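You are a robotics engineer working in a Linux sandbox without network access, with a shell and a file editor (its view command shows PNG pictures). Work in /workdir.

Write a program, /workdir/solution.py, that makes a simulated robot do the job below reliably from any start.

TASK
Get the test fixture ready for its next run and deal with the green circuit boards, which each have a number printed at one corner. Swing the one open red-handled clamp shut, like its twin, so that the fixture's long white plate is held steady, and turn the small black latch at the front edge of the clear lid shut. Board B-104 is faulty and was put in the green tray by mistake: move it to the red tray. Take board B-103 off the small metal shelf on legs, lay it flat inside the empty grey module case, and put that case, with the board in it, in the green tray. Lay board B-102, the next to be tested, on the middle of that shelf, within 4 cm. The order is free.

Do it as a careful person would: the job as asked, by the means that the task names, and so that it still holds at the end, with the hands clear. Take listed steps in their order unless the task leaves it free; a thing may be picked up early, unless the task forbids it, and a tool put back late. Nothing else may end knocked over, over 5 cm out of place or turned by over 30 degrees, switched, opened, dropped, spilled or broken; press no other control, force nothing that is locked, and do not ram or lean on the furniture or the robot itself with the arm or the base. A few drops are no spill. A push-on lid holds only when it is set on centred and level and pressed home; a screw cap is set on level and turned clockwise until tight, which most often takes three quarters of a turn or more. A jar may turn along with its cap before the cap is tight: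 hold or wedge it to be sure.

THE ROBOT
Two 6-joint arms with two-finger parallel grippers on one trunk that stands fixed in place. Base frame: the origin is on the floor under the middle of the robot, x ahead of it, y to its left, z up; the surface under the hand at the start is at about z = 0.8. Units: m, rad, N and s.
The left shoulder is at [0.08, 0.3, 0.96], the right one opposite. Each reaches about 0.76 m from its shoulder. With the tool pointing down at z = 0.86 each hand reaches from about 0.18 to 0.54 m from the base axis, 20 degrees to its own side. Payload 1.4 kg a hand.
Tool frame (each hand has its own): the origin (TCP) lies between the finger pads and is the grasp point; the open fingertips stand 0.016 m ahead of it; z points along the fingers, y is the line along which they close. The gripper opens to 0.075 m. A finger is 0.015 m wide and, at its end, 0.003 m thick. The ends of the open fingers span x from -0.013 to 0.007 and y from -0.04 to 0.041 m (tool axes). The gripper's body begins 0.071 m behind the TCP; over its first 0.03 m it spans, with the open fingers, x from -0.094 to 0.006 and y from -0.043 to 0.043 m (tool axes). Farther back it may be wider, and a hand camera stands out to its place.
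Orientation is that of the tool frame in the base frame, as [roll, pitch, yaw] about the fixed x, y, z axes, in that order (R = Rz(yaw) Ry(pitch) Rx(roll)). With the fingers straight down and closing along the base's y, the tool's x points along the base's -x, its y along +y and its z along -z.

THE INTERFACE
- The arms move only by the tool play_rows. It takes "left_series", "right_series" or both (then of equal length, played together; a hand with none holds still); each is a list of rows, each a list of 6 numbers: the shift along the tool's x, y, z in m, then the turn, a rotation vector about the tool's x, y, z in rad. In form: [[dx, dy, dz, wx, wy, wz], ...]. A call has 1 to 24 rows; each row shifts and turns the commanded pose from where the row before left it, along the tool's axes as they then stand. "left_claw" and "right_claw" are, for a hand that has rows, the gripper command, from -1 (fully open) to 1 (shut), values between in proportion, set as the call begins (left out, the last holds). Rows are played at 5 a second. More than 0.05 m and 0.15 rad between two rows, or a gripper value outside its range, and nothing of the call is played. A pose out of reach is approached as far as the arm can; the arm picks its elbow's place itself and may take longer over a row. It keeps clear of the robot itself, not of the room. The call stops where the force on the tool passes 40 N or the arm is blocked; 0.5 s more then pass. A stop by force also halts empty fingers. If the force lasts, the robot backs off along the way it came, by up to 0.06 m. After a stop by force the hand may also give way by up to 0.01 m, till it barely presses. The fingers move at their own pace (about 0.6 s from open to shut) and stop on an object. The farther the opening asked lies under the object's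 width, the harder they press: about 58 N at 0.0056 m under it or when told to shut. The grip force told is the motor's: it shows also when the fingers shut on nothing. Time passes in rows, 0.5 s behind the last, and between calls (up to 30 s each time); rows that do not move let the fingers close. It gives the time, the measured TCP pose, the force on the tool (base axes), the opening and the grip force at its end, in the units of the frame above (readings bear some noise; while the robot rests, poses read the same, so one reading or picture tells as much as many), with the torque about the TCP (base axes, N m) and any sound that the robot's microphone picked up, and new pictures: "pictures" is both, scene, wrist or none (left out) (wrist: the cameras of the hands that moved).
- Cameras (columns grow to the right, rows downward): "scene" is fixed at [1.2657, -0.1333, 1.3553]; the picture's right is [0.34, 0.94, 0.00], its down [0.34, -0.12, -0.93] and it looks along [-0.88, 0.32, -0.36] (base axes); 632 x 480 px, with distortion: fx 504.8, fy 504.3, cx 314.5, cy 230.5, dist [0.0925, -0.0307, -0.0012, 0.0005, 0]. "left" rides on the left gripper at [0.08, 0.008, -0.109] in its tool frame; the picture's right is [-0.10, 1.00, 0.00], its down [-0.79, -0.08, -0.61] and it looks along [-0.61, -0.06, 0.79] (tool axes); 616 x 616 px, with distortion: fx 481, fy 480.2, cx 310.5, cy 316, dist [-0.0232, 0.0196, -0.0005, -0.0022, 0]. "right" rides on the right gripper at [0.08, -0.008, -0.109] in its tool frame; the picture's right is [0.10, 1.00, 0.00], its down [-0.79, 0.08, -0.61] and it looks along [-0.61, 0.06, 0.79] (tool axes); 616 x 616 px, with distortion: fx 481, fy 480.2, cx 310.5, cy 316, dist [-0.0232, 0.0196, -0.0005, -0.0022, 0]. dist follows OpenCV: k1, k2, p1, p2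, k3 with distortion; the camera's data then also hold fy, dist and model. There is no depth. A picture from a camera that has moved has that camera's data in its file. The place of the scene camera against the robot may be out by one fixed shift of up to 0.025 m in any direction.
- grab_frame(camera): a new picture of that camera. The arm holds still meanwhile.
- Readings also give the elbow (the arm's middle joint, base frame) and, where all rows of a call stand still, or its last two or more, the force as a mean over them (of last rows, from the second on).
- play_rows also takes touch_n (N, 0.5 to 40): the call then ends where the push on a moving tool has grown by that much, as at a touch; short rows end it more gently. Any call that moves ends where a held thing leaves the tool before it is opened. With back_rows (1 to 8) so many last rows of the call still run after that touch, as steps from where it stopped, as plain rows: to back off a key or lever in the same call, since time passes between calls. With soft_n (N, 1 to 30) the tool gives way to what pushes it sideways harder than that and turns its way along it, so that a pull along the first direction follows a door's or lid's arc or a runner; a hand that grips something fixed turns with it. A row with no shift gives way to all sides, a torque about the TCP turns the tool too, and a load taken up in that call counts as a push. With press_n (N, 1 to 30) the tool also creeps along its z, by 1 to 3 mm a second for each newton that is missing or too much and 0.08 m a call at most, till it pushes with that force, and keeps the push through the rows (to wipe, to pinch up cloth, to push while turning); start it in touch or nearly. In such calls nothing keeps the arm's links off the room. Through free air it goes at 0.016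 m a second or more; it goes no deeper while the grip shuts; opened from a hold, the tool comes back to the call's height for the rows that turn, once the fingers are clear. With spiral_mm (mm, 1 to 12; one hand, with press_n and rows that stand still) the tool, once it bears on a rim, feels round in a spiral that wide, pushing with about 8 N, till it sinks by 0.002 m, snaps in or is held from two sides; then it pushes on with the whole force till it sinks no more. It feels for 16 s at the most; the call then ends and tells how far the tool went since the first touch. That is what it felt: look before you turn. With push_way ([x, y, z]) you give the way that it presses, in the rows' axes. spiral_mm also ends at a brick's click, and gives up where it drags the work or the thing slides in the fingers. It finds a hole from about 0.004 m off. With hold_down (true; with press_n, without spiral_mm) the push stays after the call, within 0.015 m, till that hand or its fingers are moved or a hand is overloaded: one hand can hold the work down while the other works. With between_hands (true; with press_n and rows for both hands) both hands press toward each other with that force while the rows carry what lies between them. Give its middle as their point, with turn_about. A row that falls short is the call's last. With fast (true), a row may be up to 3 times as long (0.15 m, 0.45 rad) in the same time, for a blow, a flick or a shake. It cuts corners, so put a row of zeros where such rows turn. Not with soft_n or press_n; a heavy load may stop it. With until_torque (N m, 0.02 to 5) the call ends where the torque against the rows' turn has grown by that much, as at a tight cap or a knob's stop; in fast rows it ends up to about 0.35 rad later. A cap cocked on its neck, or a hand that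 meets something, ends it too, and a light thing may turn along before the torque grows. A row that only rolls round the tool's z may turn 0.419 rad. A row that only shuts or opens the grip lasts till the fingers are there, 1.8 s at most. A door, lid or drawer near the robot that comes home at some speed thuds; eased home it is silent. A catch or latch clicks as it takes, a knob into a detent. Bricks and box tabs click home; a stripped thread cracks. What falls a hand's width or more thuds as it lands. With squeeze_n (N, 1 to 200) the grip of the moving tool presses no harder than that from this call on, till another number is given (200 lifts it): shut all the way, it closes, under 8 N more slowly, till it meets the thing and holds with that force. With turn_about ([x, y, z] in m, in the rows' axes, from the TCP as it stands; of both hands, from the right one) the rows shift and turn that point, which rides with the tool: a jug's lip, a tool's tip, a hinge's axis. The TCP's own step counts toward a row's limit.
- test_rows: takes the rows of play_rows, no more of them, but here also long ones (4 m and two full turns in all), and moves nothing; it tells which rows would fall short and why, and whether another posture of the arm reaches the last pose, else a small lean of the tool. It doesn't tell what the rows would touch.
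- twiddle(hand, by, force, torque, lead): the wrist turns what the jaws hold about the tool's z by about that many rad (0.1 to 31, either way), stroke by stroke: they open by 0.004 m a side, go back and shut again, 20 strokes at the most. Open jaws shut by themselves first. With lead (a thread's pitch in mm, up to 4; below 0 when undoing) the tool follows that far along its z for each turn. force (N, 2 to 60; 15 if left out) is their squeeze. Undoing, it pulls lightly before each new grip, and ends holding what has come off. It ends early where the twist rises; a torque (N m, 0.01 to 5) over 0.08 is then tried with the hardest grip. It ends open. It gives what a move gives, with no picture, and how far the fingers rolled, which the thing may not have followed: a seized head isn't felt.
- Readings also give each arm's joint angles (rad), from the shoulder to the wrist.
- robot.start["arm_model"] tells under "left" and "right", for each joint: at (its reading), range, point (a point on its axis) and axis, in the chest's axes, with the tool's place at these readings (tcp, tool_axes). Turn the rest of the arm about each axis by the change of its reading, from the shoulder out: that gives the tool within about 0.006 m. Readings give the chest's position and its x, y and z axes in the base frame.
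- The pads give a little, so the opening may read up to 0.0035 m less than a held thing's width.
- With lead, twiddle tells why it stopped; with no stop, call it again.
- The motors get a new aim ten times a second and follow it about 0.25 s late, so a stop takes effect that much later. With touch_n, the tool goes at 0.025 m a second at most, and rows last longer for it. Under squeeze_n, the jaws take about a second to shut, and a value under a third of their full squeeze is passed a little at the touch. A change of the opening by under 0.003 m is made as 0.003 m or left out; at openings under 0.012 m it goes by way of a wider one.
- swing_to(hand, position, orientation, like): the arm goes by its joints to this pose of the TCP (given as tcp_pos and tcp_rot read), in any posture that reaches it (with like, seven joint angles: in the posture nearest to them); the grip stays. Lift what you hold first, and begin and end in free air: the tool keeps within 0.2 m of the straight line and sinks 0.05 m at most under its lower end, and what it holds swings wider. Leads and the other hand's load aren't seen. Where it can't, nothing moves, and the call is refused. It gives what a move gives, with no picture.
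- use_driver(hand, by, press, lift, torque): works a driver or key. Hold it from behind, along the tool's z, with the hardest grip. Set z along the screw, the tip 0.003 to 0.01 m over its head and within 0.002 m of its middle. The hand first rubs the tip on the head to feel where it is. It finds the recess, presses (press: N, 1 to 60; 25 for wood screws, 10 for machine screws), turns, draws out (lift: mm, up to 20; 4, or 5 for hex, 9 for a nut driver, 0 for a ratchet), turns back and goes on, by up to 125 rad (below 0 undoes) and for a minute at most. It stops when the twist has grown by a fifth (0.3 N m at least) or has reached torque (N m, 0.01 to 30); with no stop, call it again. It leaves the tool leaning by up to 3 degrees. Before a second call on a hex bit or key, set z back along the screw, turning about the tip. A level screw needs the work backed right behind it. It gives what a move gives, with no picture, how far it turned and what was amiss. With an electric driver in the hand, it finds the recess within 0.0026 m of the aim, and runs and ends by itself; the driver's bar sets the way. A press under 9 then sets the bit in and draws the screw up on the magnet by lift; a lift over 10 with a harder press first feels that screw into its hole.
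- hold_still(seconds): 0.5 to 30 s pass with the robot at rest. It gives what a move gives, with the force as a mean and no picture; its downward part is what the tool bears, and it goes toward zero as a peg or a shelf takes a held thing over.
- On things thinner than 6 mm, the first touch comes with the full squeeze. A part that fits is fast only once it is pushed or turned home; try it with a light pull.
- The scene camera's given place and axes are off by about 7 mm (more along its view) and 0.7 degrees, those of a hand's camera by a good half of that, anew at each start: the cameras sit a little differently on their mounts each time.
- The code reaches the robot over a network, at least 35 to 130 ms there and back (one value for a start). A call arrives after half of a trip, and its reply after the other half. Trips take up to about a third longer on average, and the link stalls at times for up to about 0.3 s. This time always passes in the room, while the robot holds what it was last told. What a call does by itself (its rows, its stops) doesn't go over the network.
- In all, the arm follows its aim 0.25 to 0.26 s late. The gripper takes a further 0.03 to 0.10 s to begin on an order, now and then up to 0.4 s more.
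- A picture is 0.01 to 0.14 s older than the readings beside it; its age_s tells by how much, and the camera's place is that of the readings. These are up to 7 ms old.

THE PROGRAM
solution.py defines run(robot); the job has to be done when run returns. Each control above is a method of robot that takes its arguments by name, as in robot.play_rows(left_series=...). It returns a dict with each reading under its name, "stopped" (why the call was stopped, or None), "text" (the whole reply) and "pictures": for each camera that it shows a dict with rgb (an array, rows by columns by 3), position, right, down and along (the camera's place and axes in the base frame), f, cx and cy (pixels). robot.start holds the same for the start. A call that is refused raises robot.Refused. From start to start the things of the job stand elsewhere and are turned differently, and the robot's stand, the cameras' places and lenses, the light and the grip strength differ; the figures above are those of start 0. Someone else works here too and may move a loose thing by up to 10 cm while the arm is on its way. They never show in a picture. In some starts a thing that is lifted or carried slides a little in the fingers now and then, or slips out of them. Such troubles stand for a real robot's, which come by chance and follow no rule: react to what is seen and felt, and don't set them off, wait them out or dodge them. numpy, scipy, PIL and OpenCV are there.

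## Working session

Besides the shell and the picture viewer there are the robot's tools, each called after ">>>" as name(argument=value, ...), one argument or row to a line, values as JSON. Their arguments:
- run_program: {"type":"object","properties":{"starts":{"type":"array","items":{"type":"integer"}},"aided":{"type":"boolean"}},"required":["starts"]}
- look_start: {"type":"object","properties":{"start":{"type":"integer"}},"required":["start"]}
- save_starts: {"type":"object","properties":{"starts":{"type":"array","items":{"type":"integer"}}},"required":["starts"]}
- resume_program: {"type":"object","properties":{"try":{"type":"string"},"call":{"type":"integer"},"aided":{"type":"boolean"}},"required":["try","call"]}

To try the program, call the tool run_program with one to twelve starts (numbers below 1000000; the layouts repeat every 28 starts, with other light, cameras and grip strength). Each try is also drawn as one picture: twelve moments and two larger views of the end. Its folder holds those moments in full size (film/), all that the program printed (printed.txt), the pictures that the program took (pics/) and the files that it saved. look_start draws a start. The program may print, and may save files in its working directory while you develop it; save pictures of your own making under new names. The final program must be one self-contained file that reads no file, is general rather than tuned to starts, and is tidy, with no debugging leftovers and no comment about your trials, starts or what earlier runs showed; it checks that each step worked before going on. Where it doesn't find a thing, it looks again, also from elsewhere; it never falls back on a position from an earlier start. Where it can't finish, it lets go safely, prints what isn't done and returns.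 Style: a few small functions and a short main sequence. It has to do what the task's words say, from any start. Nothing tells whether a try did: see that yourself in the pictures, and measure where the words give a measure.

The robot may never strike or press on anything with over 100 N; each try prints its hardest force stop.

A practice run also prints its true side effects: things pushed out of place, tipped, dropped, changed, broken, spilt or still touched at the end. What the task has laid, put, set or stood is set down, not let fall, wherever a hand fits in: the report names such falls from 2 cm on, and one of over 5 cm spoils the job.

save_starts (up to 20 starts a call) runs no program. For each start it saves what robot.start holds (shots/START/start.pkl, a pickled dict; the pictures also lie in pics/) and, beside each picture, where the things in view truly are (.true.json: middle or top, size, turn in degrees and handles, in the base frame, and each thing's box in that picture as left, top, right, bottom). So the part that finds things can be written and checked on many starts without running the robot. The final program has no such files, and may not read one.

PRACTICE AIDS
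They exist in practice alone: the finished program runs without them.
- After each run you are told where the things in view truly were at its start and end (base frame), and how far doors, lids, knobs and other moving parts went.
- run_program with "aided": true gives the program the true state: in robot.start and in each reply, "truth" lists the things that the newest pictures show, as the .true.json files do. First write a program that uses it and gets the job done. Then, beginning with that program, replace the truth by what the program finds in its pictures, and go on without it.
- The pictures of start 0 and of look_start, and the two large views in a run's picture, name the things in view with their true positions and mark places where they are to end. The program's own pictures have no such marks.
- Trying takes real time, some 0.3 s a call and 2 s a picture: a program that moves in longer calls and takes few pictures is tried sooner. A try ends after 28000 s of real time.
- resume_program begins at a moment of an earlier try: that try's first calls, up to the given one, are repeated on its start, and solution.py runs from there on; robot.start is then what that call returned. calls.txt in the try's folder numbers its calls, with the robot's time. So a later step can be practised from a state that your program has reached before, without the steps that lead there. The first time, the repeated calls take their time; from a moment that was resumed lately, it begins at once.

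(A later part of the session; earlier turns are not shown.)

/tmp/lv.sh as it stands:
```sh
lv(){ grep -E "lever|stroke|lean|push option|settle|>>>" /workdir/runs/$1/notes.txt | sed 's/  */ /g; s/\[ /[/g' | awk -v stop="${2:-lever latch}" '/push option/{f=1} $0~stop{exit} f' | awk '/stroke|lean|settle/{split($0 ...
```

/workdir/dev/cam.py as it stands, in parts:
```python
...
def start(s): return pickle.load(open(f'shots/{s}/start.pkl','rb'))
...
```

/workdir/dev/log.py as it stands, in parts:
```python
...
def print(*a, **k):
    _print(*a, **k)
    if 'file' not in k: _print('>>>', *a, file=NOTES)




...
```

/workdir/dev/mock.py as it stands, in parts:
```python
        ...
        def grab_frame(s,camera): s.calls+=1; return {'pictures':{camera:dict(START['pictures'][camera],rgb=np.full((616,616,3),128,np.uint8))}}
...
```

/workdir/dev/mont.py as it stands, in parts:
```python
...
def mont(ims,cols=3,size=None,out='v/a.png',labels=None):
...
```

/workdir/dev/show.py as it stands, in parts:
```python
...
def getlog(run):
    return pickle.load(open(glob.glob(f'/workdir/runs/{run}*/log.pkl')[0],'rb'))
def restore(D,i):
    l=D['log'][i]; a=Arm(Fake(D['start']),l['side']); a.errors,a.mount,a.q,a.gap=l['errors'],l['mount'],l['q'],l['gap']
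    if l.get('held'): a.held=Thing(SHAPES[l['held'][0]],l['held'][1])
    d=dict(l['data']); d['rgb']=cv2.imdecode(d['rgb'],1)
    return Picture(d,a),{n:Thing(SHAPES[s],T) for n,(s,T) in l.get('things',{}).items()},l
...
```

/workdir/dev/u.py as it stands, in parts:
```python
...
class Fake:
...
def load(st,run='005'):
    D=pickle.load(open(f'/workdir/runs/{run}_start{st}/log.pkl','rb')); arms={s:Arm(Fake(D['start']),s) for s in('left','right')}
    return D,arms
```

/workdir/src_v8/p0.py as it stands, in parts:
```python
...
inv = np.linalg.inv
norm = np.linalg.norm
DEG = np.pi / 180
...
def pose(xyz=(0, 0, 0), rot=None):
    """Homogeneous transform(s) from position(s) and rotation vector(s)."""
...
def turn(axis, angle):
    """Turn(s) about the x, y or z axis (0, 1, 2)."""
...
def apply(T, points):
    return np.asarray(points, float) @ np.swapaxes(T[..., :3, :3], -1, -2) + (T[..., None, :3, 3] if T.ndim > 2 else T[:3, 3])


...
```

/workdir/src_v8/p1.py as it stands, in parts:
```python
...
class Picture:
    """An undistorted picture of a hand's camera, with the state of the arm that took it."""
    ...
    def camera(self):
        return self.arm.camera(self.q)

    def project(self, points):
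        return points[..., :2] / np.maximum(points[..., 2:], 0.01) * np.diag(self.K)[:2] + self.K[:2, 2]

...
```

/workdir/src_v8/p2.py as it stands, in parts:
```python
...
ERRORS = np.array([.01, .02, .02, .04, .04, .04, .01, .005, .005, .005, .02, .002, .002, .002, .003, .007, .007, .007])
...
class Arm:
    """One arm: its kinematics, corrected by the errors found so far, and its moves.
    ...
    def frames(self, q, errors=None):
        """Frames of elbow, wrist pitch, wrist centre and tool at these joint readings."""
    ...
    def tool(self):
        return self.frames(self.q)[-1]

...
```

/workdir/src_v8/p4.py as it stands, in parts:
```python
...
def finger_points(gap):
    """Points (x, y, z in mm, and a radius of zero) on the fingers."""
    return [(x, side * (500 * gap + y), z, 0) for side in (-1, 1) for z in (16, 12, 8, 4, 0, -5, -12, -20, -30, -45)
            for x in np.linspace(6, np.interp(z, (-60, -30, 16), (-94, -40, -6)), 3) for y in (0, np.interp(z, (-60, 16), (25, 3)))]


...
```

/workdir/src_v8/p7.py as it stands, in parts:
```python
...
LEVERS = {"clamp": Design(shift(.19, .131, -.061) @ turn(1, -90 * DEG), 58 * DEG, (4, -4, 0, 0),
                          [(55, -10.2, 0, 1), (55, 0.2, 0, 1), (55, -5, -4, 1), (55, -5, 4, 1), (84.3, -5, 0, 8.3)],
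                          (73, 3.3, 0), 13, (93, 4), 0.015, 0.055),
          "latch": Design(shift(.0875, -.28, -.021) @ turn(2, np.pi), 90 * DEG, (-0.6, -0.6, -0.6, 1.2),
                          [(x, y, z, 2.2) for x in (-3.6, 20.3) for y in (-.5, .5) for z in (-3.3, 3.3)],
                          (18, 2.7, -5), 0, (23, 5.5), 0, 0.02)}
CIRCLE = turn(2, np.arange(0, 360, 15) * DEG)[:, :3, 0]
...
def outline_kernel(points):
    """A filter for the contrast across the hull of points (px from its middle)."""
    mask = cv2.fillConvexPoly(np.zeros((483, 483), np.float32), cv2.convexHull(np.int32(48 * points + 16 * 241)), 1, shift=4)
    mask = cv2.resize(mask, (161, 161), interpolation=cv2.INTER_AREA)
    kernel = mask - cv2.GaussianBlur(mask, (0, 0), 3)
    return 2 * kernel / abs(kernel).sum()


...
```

>>> run_program(
  starts=[300],
  aided=true,
)

```text
start 300: the program ran to its end; ended at 773 s after 410 calls; force stops 0; side effects: none; picture: runs/041_start300/film.png
truly, at the start (base frame, m): console-side clamp lever middle [0.78, 0.091, 0.932], turned to 58.0 degrees (shut 0.0, open 58.0); lid latch middle [0.677, -0.366, 0.936], turned to 90.0 degrees (shut 0.0, open 90.0); circuit board middle [0.4, -0.33, 0.813], turned 90.0 degrees; red tray top [0.34, 0.106, 0.803], turned -112.0 degrees; circuit board middle [0.566, -0.064, 0.97], turned 128.0 degrees; grey module case middle [0.425, -0.153, 0.807], turned -62.0 degrees; green tray top [0.4, -0.33, 0.803], turned 90.0 degrees; circuit board middle [0.277, -0.139, 0.809], turned -101.0 degrees; pick-off shelf top [0.59, -0.074, 0.961], turned 90.0 degrees; pass tray middle [0.4, -0.33, 0.811], turned 90.0 degrees; emergency stop button middle [0.51, 0.335, 0.886], slid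 to 0.0 (shut 0.0, open 0.008); flash button middle [0.502, 0.248, 0.835], slid to -0.0 (shut 0.0, open 0.004); programming plug middle [0.5, 0.195, 0.847], turned 90.0 degrees; reset button middle [0.505, 0.425, 0.867], slid to -0.0 (shut 0.0, open 0.004); start button middle [0.505, 0.465, 0.867], slid to -0.0 (shut 0.0, open 0.004); reject tray middle [0.34, 0.106, 0.811], turned -112.0 degrees
truly, at the end (base frame, m): console-side clamp lever middle [0.78, 0.045, 0.955], turned to 1.8 degrees (shut 0.0, open 58.0); lid latch middle [0.677, -0.365, 0.936], turned to -0.0 degrees (shut 0.0, open 90.0); circuit board middle [0.338, 0.11, 0.813], turned 157.0 degrees; red tray top [0.34, 0.106, 0.803], turned -112.0 degrees; circuit board middle [0.399, -0.331, 0.815], turned 0.0 degrees; grey module case middle [0.407, -0.33, 0.811], turned -90.0 degrees; green tray top [0.4, -0.33, 0.803], turned 90.0 degrees; circuit board middle [0.589, -0.086, 0.97], turned -150.0 degrees; pick-off shelf top [0.59, -0.074, 0.961], turned 90.0 degrees; module cover middle [0.32, 0.5, 0.818], turned 90.0 degrees; electronics module middle [0.312, 0.5, 0.81], turned 90.0 degrees; pass tray middle [0.4, -0.33, 0.811], turned 90.0 degrees; module cover middle [0.32, 0.65, 0.818], turned 90.0 degrees; reset button middle [0.505, 0.425, 0.867], slid to -0.0 (shut 0.0, open 0.004); electronics module middle [0.312, 0.65, 0.81], turned 90.0 degrees; start button middle [0.505, 0.465, 0.867], slid to -0.0 (shut 0.0, open 0.004)
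truly, parts that move: console-side clamp lever turns from 0 (shut) to 58 (open) degrees: 58 at the start, 1.8 to 58 on the way, 1.8 at the end; lid latch turns from 0 (shut) to 90 (open) degrees: 90 at the start, -0 to 90 on the way, -0 at the end; emergency stop button slides from 0 (shut) to 8 (open) mm: 0 at the start, 0 to 0 on the way, 0 at the end; flash button slides from 0 (shut) to 4 (open) mm: -0 at the start, -0 to -0 on the way, -0 at the end; reset button slides from 0 (shut) to 4 (open) mm: -0 at the start, -0 to -0 on the way, -0 at the end; start button slides from 0 (shut) to 4 (open) mm: -0 at the start, -0 to -0 on the way, -0 at the end; console-side clamp arm turns from 0 (shut) to 90 (open) degrees: 88 at the start, 0.2 to 88 on the way, 0.2 at the end; air regulator knob turns from 0 (shut) to 270 (open) degrees: 225 at the start, 225 to 225 on the way, 225 at the end
Not done: the clamp shut.
```

```bash
cd /workdir; . /tmp/lv.sh; lv 041_start300; grep -n "lean" runs/041_start300/notes.txt | sed 's/  */ /g' | head -30
```

```text
[137] push option left 2.93 [-18 84 90 11] [27 26 21 19] [18 23 9] [4 2 0 0]
[145] lever clamp 0.676 58 [3 -6 -3] #54 TRUE 58 err [5 -6 -3]
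[146] push option left 5.99 [-12 84 90 11] [13 9 3 3] [22 33 5] [4 3 3 5]
[149] lever clamp 0.606 58 [2 2 0] #55 TRUE 58 err [8 -4 -2]
[149] push option left 6.28 [-12 84 90 11] [11 7 3 3] [22 33 7] [4 3 5 7]
[151]se[-0 -1 1] st[-0 0 -0] st[2 0 -1] st[12 -4 -0] st[3 0 0] st[0 0 1] st[0 -0 1] st[13 1 -1 ] st[4 -0 -1] le[-6 1 -1 ] le[-3 -0 -0] le[-1 0 -2] le[6 0 -0] le[8 1 -1] le[-16 2 -0] le[23 0 -3] le[-9 -1 0] le[0 -0 -0] se[-0 0 -1] 
[171] lever clamp 0.638 8 [0 2 -0] #56 TRUE 8 err [8 -1 -3]
[171] push option left 7 [-12 96 60 0] [4 3 3 3] [25 21 17] [2 6 8 10]
[171] push option left 7 [-12 96 60 0] [4 3 3 3] [25 21 17] [2 6 8 10]
[173] lever clamp 0.605 8 [2 -2 -1] #57 TRUE 8 err [10 -4 -5 ]
[173] push option left 8.95 [-12 96 60 0] [3 3 3 3] [24 22 18] [5 9 11 13]
[176]se[-0 -1 -8] se[-0 -0 -4] se[-0 -0 5] se[-1 0 3 ] st[-3 1 -1] st[7 1 -0] le[-5 2 -1] le[-2 -0 -2] le[6 2 -0] le[6 -0 -2] le[-1 1 -1] le[-1 1 -1] le[-1 1 -2] le[4 0 0] le[1 -1 -1] se[0 0 -4] se[-0 1 -4] se[-1 -0 3 ] 
[195] lever clamp 0.553 2 [1 -2 2] #58 TRUE 1 err [12 -6 -2]
[195] push option left 13 [-12 96 60 5] [3 3 3 2] [25 20 19] [18 21 21 24]
[195] push option left 13 [-12 96 60 5] [3 3 3 2] [25 20 19] [18 21 21 24]
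[197] lever clamp 0.588 2 [0 -1 -1 ] #59 TRUE 1 err [12 -8 -3]
[197] push option left 14 [-12 96 60 5] [3 3 2 2] [25 21 20] [19 22 22 25]
[200]se[-0 -0 -14] se[-1 0 -3] se[-0 -1 -9 ] se[-2 1 -2] st[13 3 -2 ] st[4 -0 -1] le[-4 1 -2] le[-2 0 -1] le[1 0 -1] le[4 1 -3] le[5 0 -1] le[1 1 -2] le[0 -1 -1] le[1 -1 -2] le[1 -1 -0] se[-2 -2 5] se[-0 2 -9 ] se[-0 1 -5] se[-1 0 -0] 
[220] lever clamp 0.57 4 [0 -2 0] #60 TRUE 1 err [12 -10 -3]
[220] push option left 15 [-18 90 90 11] [3 3 2 2] [19 14 12] [19 22 23 25]
[220] push option left 15 [-18 90 90 11] [3 3 2 2] [19 14 12] [19 22 23 25]
[222] lever clamp 0.61 6 [-2 2 -1] #61 TRUE 1 err [10 -8 -4]
[222] push option left 14 [-18 84 105 0] [3 3 3 2] [22 17 15] [17 20 21 23]
[225]se[-1 -1 -14] se[-2 -1 -5] se[0 0 2] se[-3 0 11] st[-5 2 -1] st[-9 0 -0] le[13 0 -3] le[-9 3 -2] le[-6 -0 -0] le[10 1 -3] le[1 -0 -3 ] le[8 -0 0] le[-13 -0 -3] le[-6 0 -0] le[14 -0 -2] se[-2 -1 3] se[-0 -0 -5] se[-1 -0 3] 
[244] lever clamp 0.625 4 [-0 4 2] #62 TRUE 1 err [10 -4 -2]
[244] push option left 13 [-18 96 60 5] [3 3 3 3 ] [25 25 25 ] [16 18 19 21]
[244] push option left 13 [-18 96 60 5] [3 3 3 3 ] [25 25 25 ] [16 18 19 21]
[246] lever clamp 0.624 4 [2 -2 -1] #63 TRUE 1 err [12 -7 -4]
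[246] push option left 14 [-18 96 60 5] [3 3 3 2] [24 24 23] [18 21 22 24]
[249]se[-0 -1 -15] se[-1 -1 -0] se[-0 -1 -4] se[-2 -0 -9] st[2 1 -1] st[0 1 -1] le[-5 0 -1 ] le[8 -0 -1] le[-3 1 -1] le[-3 -0 -1] le[-1 -0 -1] le[-3 -0 -2] le[-3 0 -0] le[1 -0 -2] le[15 -0 -1] se[-2 -2 -14] se[-0 1 -6 ] se[-0 1 4] se[-2 -1 0] 
[269] lever clamp 0.489 2 [0 0 -0] #64 TRUE 1 err [13 -7 -4]
[269] push option left 15 [-18 84 105 0] [3 3 3 2] [22 17 16] [20 23 23 25]
[269] push option left 15 [-18 84 105 0] [3 3 3 2] [22 17 16] [20 23 23 25]
[271] lever clamp 0.645 4 [-3 1 1] #65 TRUE 1 err [9 -5 -3]
[271] push option left 14 [-18 84 105 0] [3 3 3 2] [22 15 13] [16 18 19 21]
[274]se[-0 0 -12] se[-1 0 -5] se[-0 0 -7] se[-1 0 -7 ] st[-8 1 -0] st[10 0 -1] le[12 -0 -1] le[3 0 -2] le[7 -1 -0] le[-5 0 -1] le[-9 2 -1] le[11 1 -2] le[0 -0 -0] le[-11 -0 -2] le[-4 -0 -1] se[-0 0 -0] 
[292] lever clamp 0.655 4 [-1 2 -0] #66 TRUE 1 err [8 -3 -3]
[292] push option left 13 [-18 96 60 5] [3 3 3 3] [26 26 24] [14 16 17 19]
[292] push option left 13 [-18 96 60 5] [3 3 3 3] [26 26 24] [14 16 17 19]
[294] lever clamp 0.628 2 [4 -2 -0] #67 TRUE 1 err [13 -6 -3]
[294] push option left 15 [-18 96 60 11] [3 3 3 2] [24 24 23] [20 22 22 25]
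[297]se[-0 -1 -6] se[-1 0 2] se[-0 -1 3] se[-2 -1 1 ] st[-1 1 -1] st[-0 0 -2 ] le[-7 1 -1] le[-2 0 -1] le[1 0 -2] le[0 -1 -1] le[1 0 -2 ] le[0 -0 -2] le[3 0 -0] le[0 0 -3] le[-0 1 -1] se[-1 -0 13] se[-1 0 -6] se[-0 -0 7 ] se[-1 1 -7] se[-0 0 1] 
[319] lever clamp 0.531 2 [0 -1 -0] #68 TRUE 1 err [13 -7 -3]
[319] push option left 15 [6 90 -60 0] [3 2 2 2] [17 18 19 ] [25 27 27 29]
[319] push option left 15 [6 90 -60 0] [3 2 2 2] [17 18 19 ] [25 27 27 29]
[321] lever clamp 0.551 2 [-0 -0 1] #69 TRUE 1 err [12 -7 -2]
[321] push option left 15 [6 90 -60 0] [3 2 2 2] [17 18 18] [24 27 27 29]
[324]se[-1 -1 -13] se[-2 -1 -3] se[-0 -0 -4] se[-2 0 -6] st[-2 1 -2] st[-2 -0 -0] le[1 -0 -2] le[6 -0 -1] le[0 -0 -1] le[-4 -0 -4] le[0 0 -2] le[-2 -0 -3] le[-3 -0 -3] le[0 -0 -2] le[2 -1 -3] se[-0 -0 -3] 
[342] lever clamp 0.55 2 [-0 0 0] #70 TRUE 1 err [12 -7 -2]
[342] push option right 3 [36 54 -45 0] [42 60 79 79] [5 14 27] [7 3 0 0 ]
99:[160] lean [-6.3 1.3 -1. ] 0 [-1.2 1.4 2.7] 0
100:[161] lean [-3.7 -0.4 -0.2] 0.386 [1.3 2.2 3.8] 0
101:[162] lean [-1.2 0.5 -2.2] 0.386 [ 0.9 4.9 14. ] 0
102:[163] lean [ 6.4 0.9 -0.5] 0.386 [ 0.4 0.1 -3.9] 0
103:[164] lean [ 8.2 1.2 -1.8] 0.386 [-2.3 1.5 2.8] 0
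104:[165] lean [-16.9 2.3 -0.2] 0.386 [-0.8 -3.9 -8.8] 0
105:[166] lean [23.1 0.5 -3.4] 0.386 [ 1.5 3.4 10.9] 0
106:[167] lean [-9.8 -1.8 0.3] 2.15 [-1.7 -2.1 -5.3] 0
107:[168] lean [ 0.7 -0.5 -0.7] 2.68 [1.8 0.3 0. ] 0
121:[182] lean [-5.1 2.3 -1.7] 0 [-1.7 -1.3 -4.3] 0
122:[183] lean [-2.4 -0.2 -2.1] 0.204 [1. 4.3 9.1] 0
123:[184] lean [ 6.6 2.4 -0.8] 0.204 [-0.1 -0.9 -5.2] 0
124:[185] lean [ 6.2 -0.2 -2.1] 0.417 [-1.1 1.9 2.6] 0
125:[186] lean [-1.2 1.2 -1.4] 0.417 [-1.7 -1.5 -3.7] 0
126:[187] lean [-1.3 1.1 -1.9] 0.417 [-0.5 -0.2 -0.8] 0
127:[188] lean [-1.9 1. -2.9] 0.417 [ 1.9 2.9 10.4] 0
128:[189] lean [4.9 0.9 0.1] 0.417 [ 0.9 -0.2 0.5] 0
129:[190] lean [ 1.9 -1.4 -1.8] 1.79 [-0.8 1.9 6.4] 0
145:[206] lean [-4.3 1.7 -2.7] 0 [-1.9 -1.3 -3.1] 0
146:[207] lean [-2.8 0.3 -1.9] 0 [1.5 1.8 1.7] 0
147:[208] lean [ 1.5 0.7 -1.3] 0 [ 0.6 -2.4 -7.4] 0
148:[209] lean [ 4. 1.7 -3.5] 0 [-0.5 3.3 8.9] 0
149:[210] lean [ 5.3 0.4 -1.2] 0 [0.8 0.1 0.2] 0
150:[211] lean [ 1.4 1.2 -2.6] 0 [0.5 0.5 2.5] 0
151:[212] lean [ 0.7 -1.2 -1.2] 1.16 [-1.4 -1.1 -3.3] 0
152:[213] lean [ 1.8 -1.7 -2.2] 2.82 [-0.9 1.8 3. ] 0
153:[214] lean [ 1.1 -1.2 -0.3] 3.99 [ 1.6 -1.1 -3.8] 0
170:[231] lean [13.9 0.3 -3.7] 0 [ 1.1 5. 12.1] 0
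171:[232] lean [-9.3 3.2 -2.5] 0 [-1.7 -0.1 -1.1] 0
172:[233] lean [-6.3 -0.4 -0.4] 0.447 [ 0.4 -0.4 -4.3] 0
```

```bash
cd /workdir; cat dev/res.py | head -60; cat > dev/t102.py <<'EOF'
from show import *
from p7 import *
import pickle
class R: pass
r=R(); r.start=pickle.load(open('/workdir/shots/0/start.pkl','rb'))
a=Arm(r,'left'); print(a.base,a.length,a.hand[:3,3],a.bend, a.limits)
h=a.hand[:3,3]+(0,0,.016); print('max tip reach from axis',sum(a.length)+norm(h))
print(finger_points(0))
D=getlog('041_start300')
for i in (53,54,55,56,57,58,59):
    pic,_,l=restore(D,i); print(i,pic.arm.side,pic.arm.errors*1000)
EOF
./py dev/t102.py; sed -n '150,196p' runs/041_start300/calls.txt | tr '\n' ';'
```

```text
import pickle
RUN, IDX = '022_start132', 55
def restored(robot):
    D = pickle.load(open(f'/workdir/runs/{RUN}/log.pkl', 'rb')); L = D['log'][:IDX + 1]
    class F: start = D['start']
    world = World(F); spy = Spy(robot)
    for arm in world.arms:
        l = [k for k in L if k['side'] == arm.side and 'errors' in k][-1]
        arm.robot, arm.errors, arm.mount = spy, l['errors'], l['mount']
    world.things = {n: Thing(SHAPES[s], T) for n, (s, T) in [k for k in L if 'things' in k][-1]['things'].items()}
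    r = spy.hold_still(seconds=0.5)
    for arm in world.arms: arm.read(r)
    world.busy = [a for a in world.arms if a.side == L[-1]['side']]
    return world, L[-1], spy
_play = Arm.play
def play(self, rows, **o):
    r = _play(self, rows, **o)
    if 0:
        with np.printoptions(precision=3):
            note('  aim', self.aims[-1], 'miss', (self.aims[-1] - self.q) * 1000, [t for t in sounds() if t.strip()][:3], r[self.side + '_tcp_pos'])
    return r
Arm.play = play
def run(robot):
    world, l, spy = restored(robot); arm = world.busy[0]
    try: print(shut(world, 'clamp'))
    finally: pickle.dump(dict(log=LOG, trace=TRACE, start=pickle.load(open(f'/workdir/runs/{RUN}/log.pkl', 'rb'))['start']), open('log.pkl', 'wb'))
[0.06 0.3  0.96] [np.float64(0.020000249998437525), np.float64(0.2640405650652944), np.float64(0.2521704582222113), np.float64(0.07396255811336593)] [0.04 0.   0.17] 0.23997906391363744 [[-3.02  2.58]
 [-1.54  2.06]
 [ 0.03  3.05]
 [-1.54  1.54]
 [-1.54  1.54]
 [-2.06  2.06]]
max tip reach from axis 0.7977239823365792
[(np.float64(6.0), 0, 16, 0), (np.float64(6.0), np.float64(-3.0), 16, 0), (np.float64(0.0), 0, 16, 0), (np.float64(0.0), np.float64(-3.0), 16, 0), (np.float64(-6.0), 0, 16, 0), (np.float64(-6.0), np.float64(-3.0), 16, 0), (np.float64(6.0), 0, 12, 0), (np.float64(6.0), np.float64(-4.157894736842103), 12, 0), (np.float64(-1.4782608695652186), 0, 12, 0), (np.float64(-1.4782608695652186), np.float64(-4.157894736842103), 12, 0), (np.float64(-8.956521739130437), 0, 12, 0), (np.float64(-8.956521739130437), np.float64(-4.157894736842103), 12, 0), (np.float64(6.0), 0, 8, 0), (np.float64(6.0), np.float64(-5.315789473684209), 8, 0), (np.float64(-2.9565217391304355), 0, 8, 0), (np.float64(-2.9565217391304355), np.float64(-5.315789473684209), 8, 0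), (np.float64(-11.913043478260871), 0, 8, 0), (np.float64(-11.913043478260871), np.float64(-5.315789473684209), 8, 0), (np.float64(6.0), 0, 4, 0), (np.float64(6.0), np.float64(-6.473684210526315), 4, 0), (np.float64(-4.434782608695652), 0, 4, 0), (np.float64(-4.434782608695652), np.float64(-6.473684210526315), 4, 0), (np.float64(-14.869565217391305), 0, 4, 0), (np.float64(-14.869565217391305), np.float64(-6.473684210526315), 4, 0), (np.float64(6.0), 0, 0, 0), (np.float64(6.0), np.float64(-7.631578947368421), 0, 0), (np.float64(-5.913043478260871), 0, 0, 0), (np.float64(-5.913043478260871), np.float64(-7.631578947368421), 0, 0), (np.float64(-17.826086956521742), 0, 0, 0), (np.float64(-17.826086956521742), np.float64(-7.631578947368421), 0, 0), (np.float64(6.0), 0, -5, 0), (np.float64(6.0), np.float64(-9.078947368421051), -5, 0), (np.float64(-7.7608695652173925), 0, -5, 0), (np.float64(-7.7608695652173925), np.float64(-9.078947368421051), -5, 0), (np.float64(-21.521739130434785), 0, -5, 0), (np.float64(-21.521739130434785), np.float64(-9.078947368421051), -5, 0), (np.float64(6.0), 0, -12, 0), (np.float64(6.0), np.float64(-11.105263157894736), -12, 0), (np.float64(-10.347826086956523), 0, -12, 0), (np.float64(-10.347826086956523), np.float64(-11.105263157894736), -12, 0), (np.float64(-26.695652173913047), 0, -12, 0), (np.float64(-26.695652173913047), np.float64(-11.105263157894736), -12, 0), (np.float64(6.0), 0, -20, 0), (np.float64(6.0), np.float64(-13.421052631578947), -20, 0), (np.float64(-13.304347826086957), 0, -20, 0), (np.float64(-13.304347826086957), np.float64(-13.421052631578947), -20, 0), (np.float64(-32.608695652173914), 0, -20, 0), (np.float64(-32.608695652173914), np.float64(-13.421052631578947), -20, 0), (np.float64(6.0), 0, -30, 0), (np.float64(6.0), np.float64(-16.315789473684212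), -30, 0), (np.float64(-17.0), 0, -30, 0), (np.float64(-17.0), np.float64(-16.315789473684212), -30, 0), (np.float64(-40.0), 0, -30, 0), (np.float64(-40.0), np.float64(-16.315789473684212), -30, 0), (np.float64(6.0), 0, -45, 0), (np.float64(6.0), np.float64(-20.657894736842106), -45, 0), (np.float64(-30.5), 0, -45, 0), (np.float64(-30.5), np.float64(-20.657894736842106), -45, 0), (np.float64(-67.0), 0, -45, 0), (np.float64(-67.0), np.float64(-20.657894736842106), -45, 0), (np.float64(6.0), 0, 16, 0), (np.float64(6.0), np.float64(3.0), 16, 0), (np.float64(0.0), 0, 16, 0), (np.float64(0.0), np.float64(3.0), 16, 0), (np.float64(-6.0), 0, 16, 0), (np.float64(-6.0), np.float64(3.0), 16, 0), (np.float64(6.0), 0, 12, 0), (np.float64(6.0), np.float64(4.157894736842103), 12, 0), (np.float64(-1.4782608695652186), 0, 12, 0), (np.float64(-1.4782608695652186), np.float64(4.157894736842103), 12, 0), (np.float64(-8.956521739130437), 0, 12, 0), (np.float64(-8.956521739130437), np.float64(4.157894736842103), 12, 0), (np.float64(6.0), 0, 8, 0), (np.float64(6.0), np.float64(5.315789473684209), 8, 0), (np.float64(-2.9565217391304355), 0, 8, 0), (np.float64(-2.9565217391304355), np.float64(5.315789473684209), 8, 0), (np.float64(-11.913043478260871), 0, 8, 0), (np.float64(-11.913043478260871), np.float64(5.315789473684209), 8, 0), (np.float64(6.0), 0, 4, 0), (np.float64(6.0), np.float64(6.473684210526315), 4, 0), (np.float64(-4.434782608695652), 0, 4, 0), (np.float64(-4.434782608695652), np.float64(6.473684210526315), 4, 0), (np.float64(-14.869565217391305), 0, 4, 0), (np.float64(-14.869565217391305), np.float64(6.473684210526315), 4, 0), (np.float64(6.0), 0, 0, 0), (np.float64(6.0), np.float64(7.631578947368421), 0, 0), (np.float64(-5.913043478260871), 0, 0, 0), (np.float64(-5.913043478260871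), np.float64(7.631578947368421), 0, 0), (np.float64(-17.826086956521742), 0, 0, 0), (np.float64(-17.826086956521742), np.float64(7.631578947368421), 0, 0), (np.float64(6.0), 0, -5, 0), (np.float64(6.0), np.float64(9.078947368421051), -5, 0), (np.float64(-7.7608695652173925), 0, -5, 0), (np.float64(-7.7608695652173925), np.float64(9.078947368421051), -5, 0), (np.float64(-21.521739130434785), 0, -5, 0), (np.float64(-21.521739130434785), np.float64(9.078947368421051), -5, 0), (np.float64(6.0), 0, -12, 0), (np.float64(6.0), np.float64(11.105263157894736), -12, 0), (np.float64(-10.347826086956523), 0, -12, 0), (np.float64(-10.347826086956523), np.float64(11.105263157894736), -12, 0), (np.float64(-26.695652173913047), 0, -12, 0), (np.float64(-26.695652173913047), np.float64(11.105263157894736), -12, 0), (np.float64(6.0), 0, -20, 0), (np.float64(6.0), np.float64(13.421052631578947), -20, 0), (np.float64(-13.304347826086957), 0, -20, 0), (np.float64(-13.304347826086957), np.float64(13.421052631578947), -20, 0), (np.float64(-32.608695652173914), 0, -20, 0), (np.float64(-32.608695652173914), np.float64(13.421052631578947), -20, 0), (np.float64(6.0), 0, -30, 0), (np.float64(6.0), np.float64(16.315789473684212), -30, 0), (np.float64(-17.0), 0, -30, 0), (np.float64(-17.0), np.float64(16.315789473684212), -30, 0), (np.float64(-40.0), 0, -30, 0), (np.float64(-40.0), np.float64(16.315789473684212), -30, 0), (np.float64(6.0), 0, -45, 0), (np.float64(6.0), np.float64(20.657894736842106), -45, 0), (np.float64(-30.5), 0, -45, 0), (np.float64(-30.5), np.float64(20.657894736842106), -45, 0), (np.float64(-67.0), 0, -45, 0), (np.float64(-67.0), np.float64(20.657894736842106), -45, 0)]
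53 left [ -3.99  23.28 -16.65 -70.31  21.68 -18.83 -13.26   1.09   0.9    1.25 -22.4   -0.16   1.66   0.41  -1.99   1.34  -3.88  -0.79]
54 left [ -3.89  24.56 -20.27 -68.25  19.97 -17.69 -13.4    0.99   0.54   0.92 -19.89  -0.15   1.91   0.29  -2.35   1.35  -5.05  -0.7 ]
55 left [ -3.89  24.56 -20.27 -68.25  19.97 -17.69 -13.4    0.99   0.54   0.92 -19.89  -0.15   1.91   0.29  -2.35   1.35  -5.05  -0.7 ]
56 left [ -3.89  24.56 -20.27 -68.25  19.97 -17.69 -13.4    0.99   0.54   0.92 -19.89  -0.15   1.91   0.29  -2.35   1.35  -5.05  -0.7 ]
57 left [ -3.89  24.56 -20.27 -68.25  19.97 -17.69 -13.4    0.99   0.54   0.92 -19.89  -0.15   1.91   0.29  -2.35   1.35  -5.05  -0.7 ]
58 left [ -3.89  24.56 -20.27 -68.25  19.97 -17.69 -13.4    0.99   0.54   0.92 -19.89  -0.15   1.91   0.29  -2.35   1.35  -5.05  -0.7 ]
59 left [ -3.89  24.56 -20.27 -68.25  19.97 -17.69 -13.4    0.99   0.54   0.92 -19.89  -0.15   1.91   0.29  -2.35   1.35  -5.05  -0.7 ]
150 259.1 s play_rows;151 263.2 s play_rows;152 265.0 s play_rows;153 266.6 s play_rows;154 268.1 s play_rows;155 269.9 s play_rows;156 271.4 s play_rows;157 273.2 s play_rows;158 274.9 s play_rows;159 276.5 s play_rows;160 278.1 s play_rows;161 279.4 s play_rows;162 280.6 s play_rows;163 282.1 s play_rows;164 283.7 s play_rows;165 285.0 s play_rows;166 286.8 s play_rows;167 289.1 s play_rows;168 290.7 s play_rows;169 292.5 s play_rows;170 297.9 s play_rows;171 297.9 s grab_frame;172 303.3 s play_rows;173 303.4 s grab_frame;174 306.8 s play_rows;175 310.1 s play_rows;176 313.5 s play_rows;177 315.1 s play_rows;178 316.2 s play_rows;179 317.6 s play_rows;180 319.1 s play_rows;181 320.5 s play_rows;182 322.0 s play_rows;183 323.2 s play_rows;184 324.8 s play_rows;185 326.3 s play_rows;186 328.1 s play_rows;187 329.3 s play_rows;188 330.4 s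 play_rows;189 332.0 s play_rows;190 333.3 s play_rows;191 335.1 s play_rows;192 336.4 s play_rows;193 337.6 s play_rows;194 343.0 s play_rows;195 343.0 s grab_frame;196 347.5 s play_rows;
```

```bash
cd /workdir; cat > solution.py <<'EOF'
import pickle
def run(robot):
    out = {c: robot.grab_frame(camera=c) for c in ("left", "scene")}
    print(out["left"]["text"])
    pickle.dump(out, open("press.pkl", "wb"))
EOF
```

```text
(no output)
```

>>> resume_program(
  try="runs/041_start300",
  call=184,
  aided=true,
)

```text
start 300: the program ran to its end; ended at 325 s after 2 calls; force stops 0; side effects: none; picture: runs/042_start300/film.png
truly, at the start (base frame, m): console-side clamp lever middle [0.78, 0.091, 0.932], turned to 58.0 degrees (shut 0.0, open 58.0); lid latch middle [0.677, -0.366, 0.936], turned to 90.0 degrees (shut 0.0, open 90.0); circuit board middle [0.4, -0.33, 0.813], turned 90.0 degrees; red tray top [0.34, 0.106, 0.803], turned -112.0 degrees; circuit board middle [0.566, -0.064, 0.97], turned 128.0 degrees; grey module case middle [0.425, -0.153, 0.807], turned -62.0 degrees; green tray top [0.4, -0.33, 0.803], turned 90.0 degrees; circuit board middle [0.277, -0.139, 0.809], turned -101.0 degrees; pick-off shelf top [0.59, -0.074, 0.961], turned 90.0 degrees; pass tray middle [0.4, -0.33, 0.811], turned 90.0 degrees; emergency stop button middle [0.51, 0.335, 0.886], slid to 0.0 (shut 0.0, open 0.008); flash button middle [0.502, 0.248, 0.835], slid to -0.0 (shut 0.0, open 0.004); programming plug middle [0.5, 0.195, 0.847], turned 90.0 degrees; reset button middle [0.505, 0.425, 0.867], slid to -0.0 (shut 0.0, open 0.004); start button middle [0.505, 0.465, 0.867], slid to -0.0 (shut 0.0, open 0.004); reject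 tray middle [0.34, 0.106, 0.811], turned -112.0 degrees
truly, at the end (base frame, m): console-side clamp lever middle [0.78, 0.045, 0.955], turned to 1.8 degrees (shut 0.0, open 58.0); lid latch middle [0.677, -0.366, 0.936], turned to 90.0 degrees (shut 0.0, open 90.0); circuit board middle [0.338, 0.11, 0.813], turned 157.0 degrees; red tray top [0.34, 0.106, 0.803], turned -112.0 degrees; circuit board middle [0.399, -0.331, 0.815], turned 0.0 degrees; grey module case middle [0.407, -0.33, 0.811], turned -90.0 degrees; green tray top [0.4, -0.33, 0.803], turned 90.0 degrees; circuit board middle [0.277, -0.139, 0.809], turned -101.0 degrees; pick-off shelf top [0.59, -0.074, 0.961], turned 90.0 degrees; console-side clamp arm middle [0.78, 0.023, 0.915], turned to 0.2 degrees (shut 0.0, open 90.0); programming lead middle [0.622, 0.123, 0.813]; module cover middle [0.57, 0.085, 0.818], turned 93.0 degrees; electronics module middle [0.562, 0.085, 0.81], turned 93.0 degrees; circuit board middle [0.792, -0.223, 0.909], turned 90.0 degrees; acrylic fixture lid middle [0.801, -0.231, 0.931], turned to -0.0 degrees (shut 0.0, open 72.0); sprung pressure fingers middle [0.791, -0.233, 0.919], slid to 0.0014 (shut 0.0, open 0.003)
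truly, parts that move: console-side clamp lever turns from 0 (shut) to 58 (open) degrees: 58 at the start, 1.8 to 58 on the way, 1.8 at the end; lid latch turns from 0 (shut) to 90 (open) degrees: 90 at the start, 90 to 90 on the way, 90 at the end; emergency stop button slides from 0 (shut) to 8 (open) mm: 0 at the start, 0 to 0 on the way, 0 at the end; flash button slides from 0 (shut) to 4 (open) mm: -0 at the start, -0 to -0 on the way, -0 at the end; reset button slides from 0 (shut) to 4 (open) mm: -0 at the start, -0 to -0 on the way, -0 at the end; start button slides from 0 (shut) to 4 (open) mm: -0 at the start, -0 to -0 on the way, -0 at the end; console-side clamp arm turns from 0 (shut) to 90 (open) degrees: 88 at the start, 0.2 to 88 on the way, 0.2 at the end; acrylic fixture lid turns from 0 (shut) to 72 (open) degrees: -0 at the start, -0 to -0 on the way, -0 at the end
taken
```

```bash
cd /workdir; ls runs/042_start300/pics; cat > dev/t103.py <<'EOF'
from show import *
import pickle
o=pickle.load(open(f'/workdir/runs/{sys.argv[1]}/press.pkl','rb'))
l=o['left']['pictures']['left']['rgb'][...,::-1]; s=o['scene']['pictures']['scene']['rgb'][...,::-1]
mont([cv2.resize(l[60:460,110:510],None,fx=1.5,fy=1.5,interpolation=cv2.INTER_CUBIC),cv2.resize(s[280:480,400:600],None,fx=3,fy=3,interpolation=cv2.INTER_CUBIC)],2,labels=['left','scene'])
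EOF
./py dev/t103.py 042_start300
```

```text
217_left.json
217_left.png
218_scene.json
218_scene.png
```

View /workdir/v/a.png

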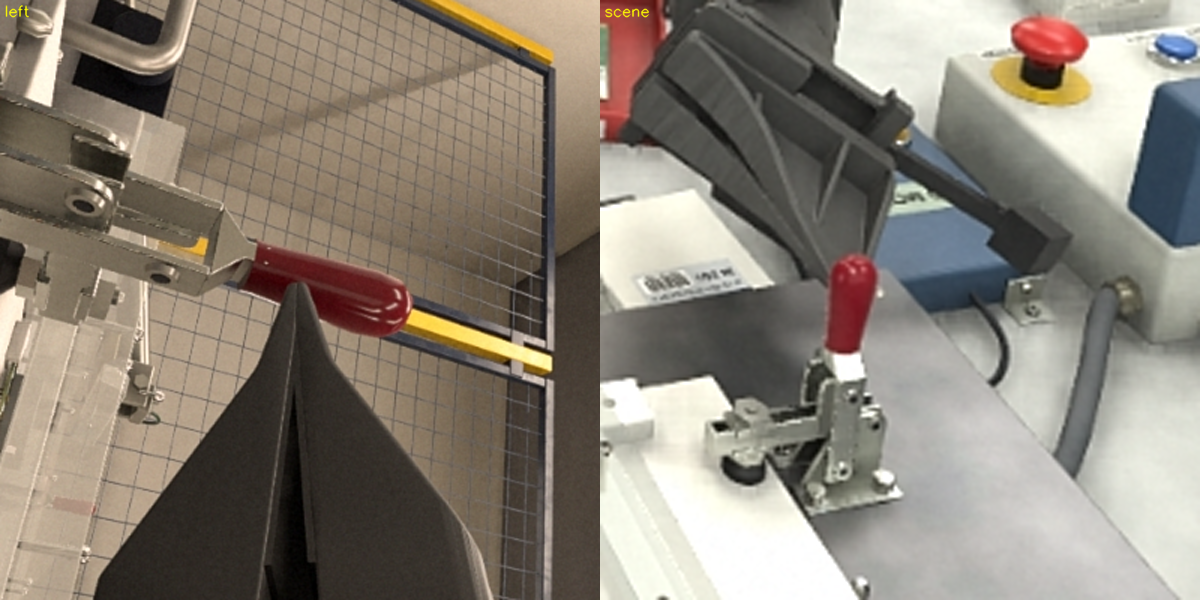

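```bash
cd /workdir; sed -n 1,40p dev/show.py; sed -n '/^class Picture/,/^def /p' src/p1.py | head -70; cat src/p3.py | sed -n '/^def calibrate(/,/^def /p'
```

```text
"""show.py run idx... : pictures of a run with the model drawn in"""
from u import *
from p5 import *
SHAPES=[BOARD,CASE,FULL_CASE,SHELF,GREEN_TRAY,RED_TRAY]
def getlog(run):
    return pickle.load(open(glob.glob(f'/workdir/runs/{run}*/log.pkl')[0],'rb'))
def restore(D,i):
    l=D['log'][i]; a=Arm(Fake(D['start']),l['side']); a.errors,a.mount,a.q,a.gap=l['errors'],l['mount'],l['q'],l['gap']
    if l.get('held'): a.held=Thing(SHAPES[l['held'][0]],l['held'][1])
    d=dict(l['data']); d['rgb']=cv2.imdecode(d['rgb'],1)
    return Picture(d,a),{n:Thing(SHAPES[s],T) for n,(s,T) in l.get('things',{}).items()},l
def wire(im,pic,shape,T,col):
    if T[2,3]<.03: return
    for a,b in pic.project(apply(T,shape.ends.reshape(-1,3))).reshape(-1,2,2):
        if abs(a).max()<2000 and abs(b).max()<2000: cv2.line(im,tuple((a*16).astype(int)),tuple(((a+(b-a)*.4)*16).astype(int)),col,1,cv2.LINE_AA,4)
if __name__=='__main__':
    D=getlog(sys.argv[1]); ims=[]; raw='raw' in sys.argv; idx=[int(i) for i in sys.argv[2:] if i!='raw']
    for i in idx:
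        pic,things,l=restore(D,i); im=pic.rgb[...,::-1].astype(np.uint8).copy()
        if not raw:
            for n,t in things.items(): wire(im,pic,t.shape,inv(pic.camera())@t.pose,(0,255,0) if n in l['fits'] else (0,128,255))
            if pic.arm.held: wire(im,pic,pic.arm.held.shape,inv(pic.arm.lens())@pic.arm.held.pose,(255,0,255))
        ims.append(im[:440])
    mont(ims,min(3,len(ims)),labels=idx)
class Picture:
    """An undistorted picture of a hand's camera, with the state of the arm that took it."""

    def __init__(self, data, arm):
        self.K = np.array([[data["f"], 0, data["cx"]], [0, data["fy"], data["cy"]], [0, 0, 1]])
        self.rgb = cv2.undistort(data["rgb"], self.K, np.array(data["dist"])).astype(np.float32)
        self.tone = np.sqrt(cv2.GaussianBlur(self.rgb, (0, 0), 0.7) / 255 + 0.02)
        self.arm, self.q, self.gap, self.boards = arm, arm.q, arm.gap, None
        self.mask_hand()

    def camera(self):
        return self.arm.camera(self.q)

    def project(self, points):
        return points[..., :2] / np.maximum(points[..., 2:], 0.01) * np.diag(self.K)[:2] + self.K[:2, 2]

    def mask_hand(self):
        """Mark what the hand leaves free, and balance the colours on the bright part of that."""
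        self.free = np.pad(np.ones(np.subtract(self.rgb.shape[:2], 10), np.float32), 5)
        for side in (-1, 1):
            tip, knee, root = ([(x, side * (self.gap / 2 + y), z) for x in (back, .007) for y in (0, thick)]
                               for back, thick, z in [(-.008, .004, .017), (-.025, .009, -.012), (-.094, .027, -.06)])
            body = [(x, side * y, z) for x in (-.094, .007) for y in (-.01, .07) for z in (-.06, -.085)]
            for part in (tip + knee, knee + root, body):
                hull = cv2.convexHull(self.project(apply(inv(self.arm.lens()), part)).astype(np.int32))
                cv2.fillConvexPoly(self.free, hull, 0)
                cv2.polylines(self.free, [hull], True, 0, 6)
        pixels = self.rgb[self.free > 0][::20]
        self.white = np.median(pixels[pixels.min(1) >= np.percentile(pixels.min(1), 70)], 0)

    def shows(self, shape, T):
        """Whether a fair share of the shape at T (camera frame) has the colours that it should have."""
        for colour, points in shape.colours.items():
            uv = self.project(apply(T, points))
            seen = (sample(self.free, uv) > 0.5) & ~shape.hides(T, apply(T, points))
            if coloured(sample(self.rgb, uv)[seen] / self.white, colour).sum() < 0.3 * seen.sum() - 0.5:
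                return False
        return True


def coloured(rgb, colour):
def calibrate(sightings, doubts=(4, 3)):
    """Fit the arms' errors and the things' poses to all sightings; the odd ones out count for less."""
    n, arms, things = len(ERRORS), *(list(dict.fromkeys(getattr(s, key) for s in sightings)) for key in ("arm", "thing"))
    cuts = np.cumsum([0] + [n] * len(arms) + [6] * len(things))
    slot = {item: np.arange(a, b) for item, a, b in zip(arms + things, cuts, cuts[1:])}
    nudge = np.eye(n + 7)[:, 1:] * 1e-6
    nudged = pose(nudge[:, n:n + 3], nudge[:, n + 3:])
    for doubt in doubts if sightings else ():
        weights = np.concatenate([ERRORS ** -2] * len(arms) + [np.array([1, 1, t.slack, 10 * t.slack, 10 * t.slack, 10]) ** -2 for t in things])
        H = np.diag(weights)
        g = weights * np.concatenate([arm.errors for arm in arms] + [six(inv(levelled(t.pose, t.height)) @ t.pose) for t in things])
        for s in sightings:
            r = six(inv(s.arm.camera(s.q, s.arm.errors + nudge[:, :n]) @ s.pose) @ s.thing.pose @ nudged) @ s.whitening.T
            J, weight, index = (r[1:] - r[0]) / 1e-6, 1 / (1 + r[0] @ r[0] / doubt ** 2), np.r_[slot[s.arm], slot[s.thing]]
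            H[np.ix_(index, index)] += weight * J @ J.T
            g[index] += weight * J @ r[0]
        step = -np.linalg.solve(H, g)
        for arm in arms:
            arm.errors = arm.errors + step[slot[arm]]
        for thing in things:
            thing.pose = thing.pose @ pose(*step[slot[thing]].reshape(2, 3))


def blockers(pic, things, but=None):
```

```bash
cd /workdir; cat > dev/t104.py <<'EOF'
from show import *
from p7 import *
D=getlog('041_start300'); pic,_,l=restore(D,57); arm=pic.arm; n,F,ang,F0=l['lever']
o=pickle.load(open('/workdir/runs/042_start300/press.pkl','rb'))['left']
print([k for k in o if k not in('pictures',)], o['text'][:600])
t=[x for x in o['truth'] if 'clamp lever' in x['name']]; print(t)
rep=[x for x in D['trace'] if x['n'] in (183,184,185)]; 
for x in rep: print(x['n'],x['q'],x['motors'])
arm.q=[x for x in rep if x['n']==184][0]['q']
p=Picture(o['pictures']['left'],arm)
print('mount',arm.mount[:3,3]*1000, 'nominal', Arm(Fake(D['start']),'left').mount[:3,3]*1000)
d=LEVERS['clamp']
key = np.clip(p.rgb / p.white @ d.key[:3] + d.key[3], 0, 1).astype(np.float32)
spheres=np.divide(d.spheres,1000); angle=1.8*DEG
centres = apply(inv(p.camera()) @ F @ turn(2, angle), spheres[:, :3]); middle=centres.mean(0)
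window = cv2.getRectSubPix(key, (301, 301), tuple(p.project(middle)))
aside = np.moveaxis(np.mgrid[-70:71, -70:71][::-1], 0, -1) / np.diag(p.K)[:2] * middle[2]
best=[]
for depth in np.arange(-25,26,2.5)/1000:
    away = middle / norm(middle) * depth
    rim = p.project(centres + away + CIRCLE[:, None] * spheres[:, 3:]).reshape(-1, 2) - p.project(middle)
    b=max([(s.max(),t,aside.reshape(-1,2)[s.argmax()]) for t in (-.06,0,.06) for s in [cv2.matchTemplate(window, outline_kernel(rim @ turn(2, t)[:2, :2]), cv2.TM_CCORR)]],key=lambda f:f[0])
    best.append((b[0],depth,away+(*b[2],0))); print(round(depth*1000,1),round(float(b[0]),3),end='; ')
s,dep,off=max(best,key=lambda b:b[0]); F2=pose(p.camera()[:3,:3]@off)@F
tips=np.array([(6,0,16),(-6,0,16)])/1000
print('\nplanned frame: tips in lever frame',apply(inv(F@turn(2,angle))@arm.tool(),tips)*1000)
print('refit: tips in lever frame',apply(inv(F2@turn(2,angle))@arm.tool(),tips)*1000, 'shift',(F2-F)[:3,3]*1000)
print('tips world',apply(arm.tool(),tips)*1000,'raw',apply(arm.frames(arm.q,0*ERRORS)[-1],tips)*1000, F[:3,3]*1000, 'bend',arm.q[2]+arm.errors[2]-arm.bend)
EOF
./py dev/t104.py
```

```text
['stopped', 'text', 'taken', 'truth'] taken
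[{'name': 'console-side clamp lever', 'centre': [0.78, 0.045, 0.955], 'handles': [[0.78, 0.045, 0.973]], 'moves': 'turns', 'axis': [-1.0, 0.0, 0.0], 'pivot': [0.78, 0.046, 0.9], 'now': 1.8, 'shut_open': [0.0, 58.0]}]
183 [-0.33  1.42  0.55 -0.42  0.2   1.04] [-0.33  1.42  0.55 -0.42  0.2   1.04]
184 [-0.33  1.46  0.48 -0.39  0.2   1.03] [-0.34  1.46  0.48 -0.39  0.19  1.03]
185 [-0.34  1.43  0.55 -0.41  0.18  1.04] [-0.34  1.43  0.55 -0.41  0.18  1.04]
mount [  77.29    7.64 -109.34] nominal [  79.45    8.03 -109.25]
-25.0 0.277; -22.5 0.283; -20.0 0.289; -17.5 0.294; -15.0 0.308; -12.5 0.316; -10.0 0.331; -7.5 0.336; -5.0 0.346; -2.5 0.353; 0.0 0.36; 2.5 0.368; 5.0 0.381; 7.5 0.389; 10.0 0.404; 12.5 0.421; 15.0 0.445; 17.5 0.46; 20.0 0.462; 22.5 0.449; 25.0 0.428; 
planned frame: tips in lever frame [[63.31 -0.67 -6.61]
 [69.05 -9.31 -0.58]]
refit: tips in lever frame [[58.81 13.92  9.6 ]
 [64.55  5.28 15.63]] shift [ 16.32 -14.34   4.91]
tips world [[797.2   42.99 958.24]
 [791.24  34.49 964.26]] raw [[812.56  46.71 935.44]
 [807.26  37.86 941.57]] [790.47  41.68 894.96] bend 0.22444198454168685
```

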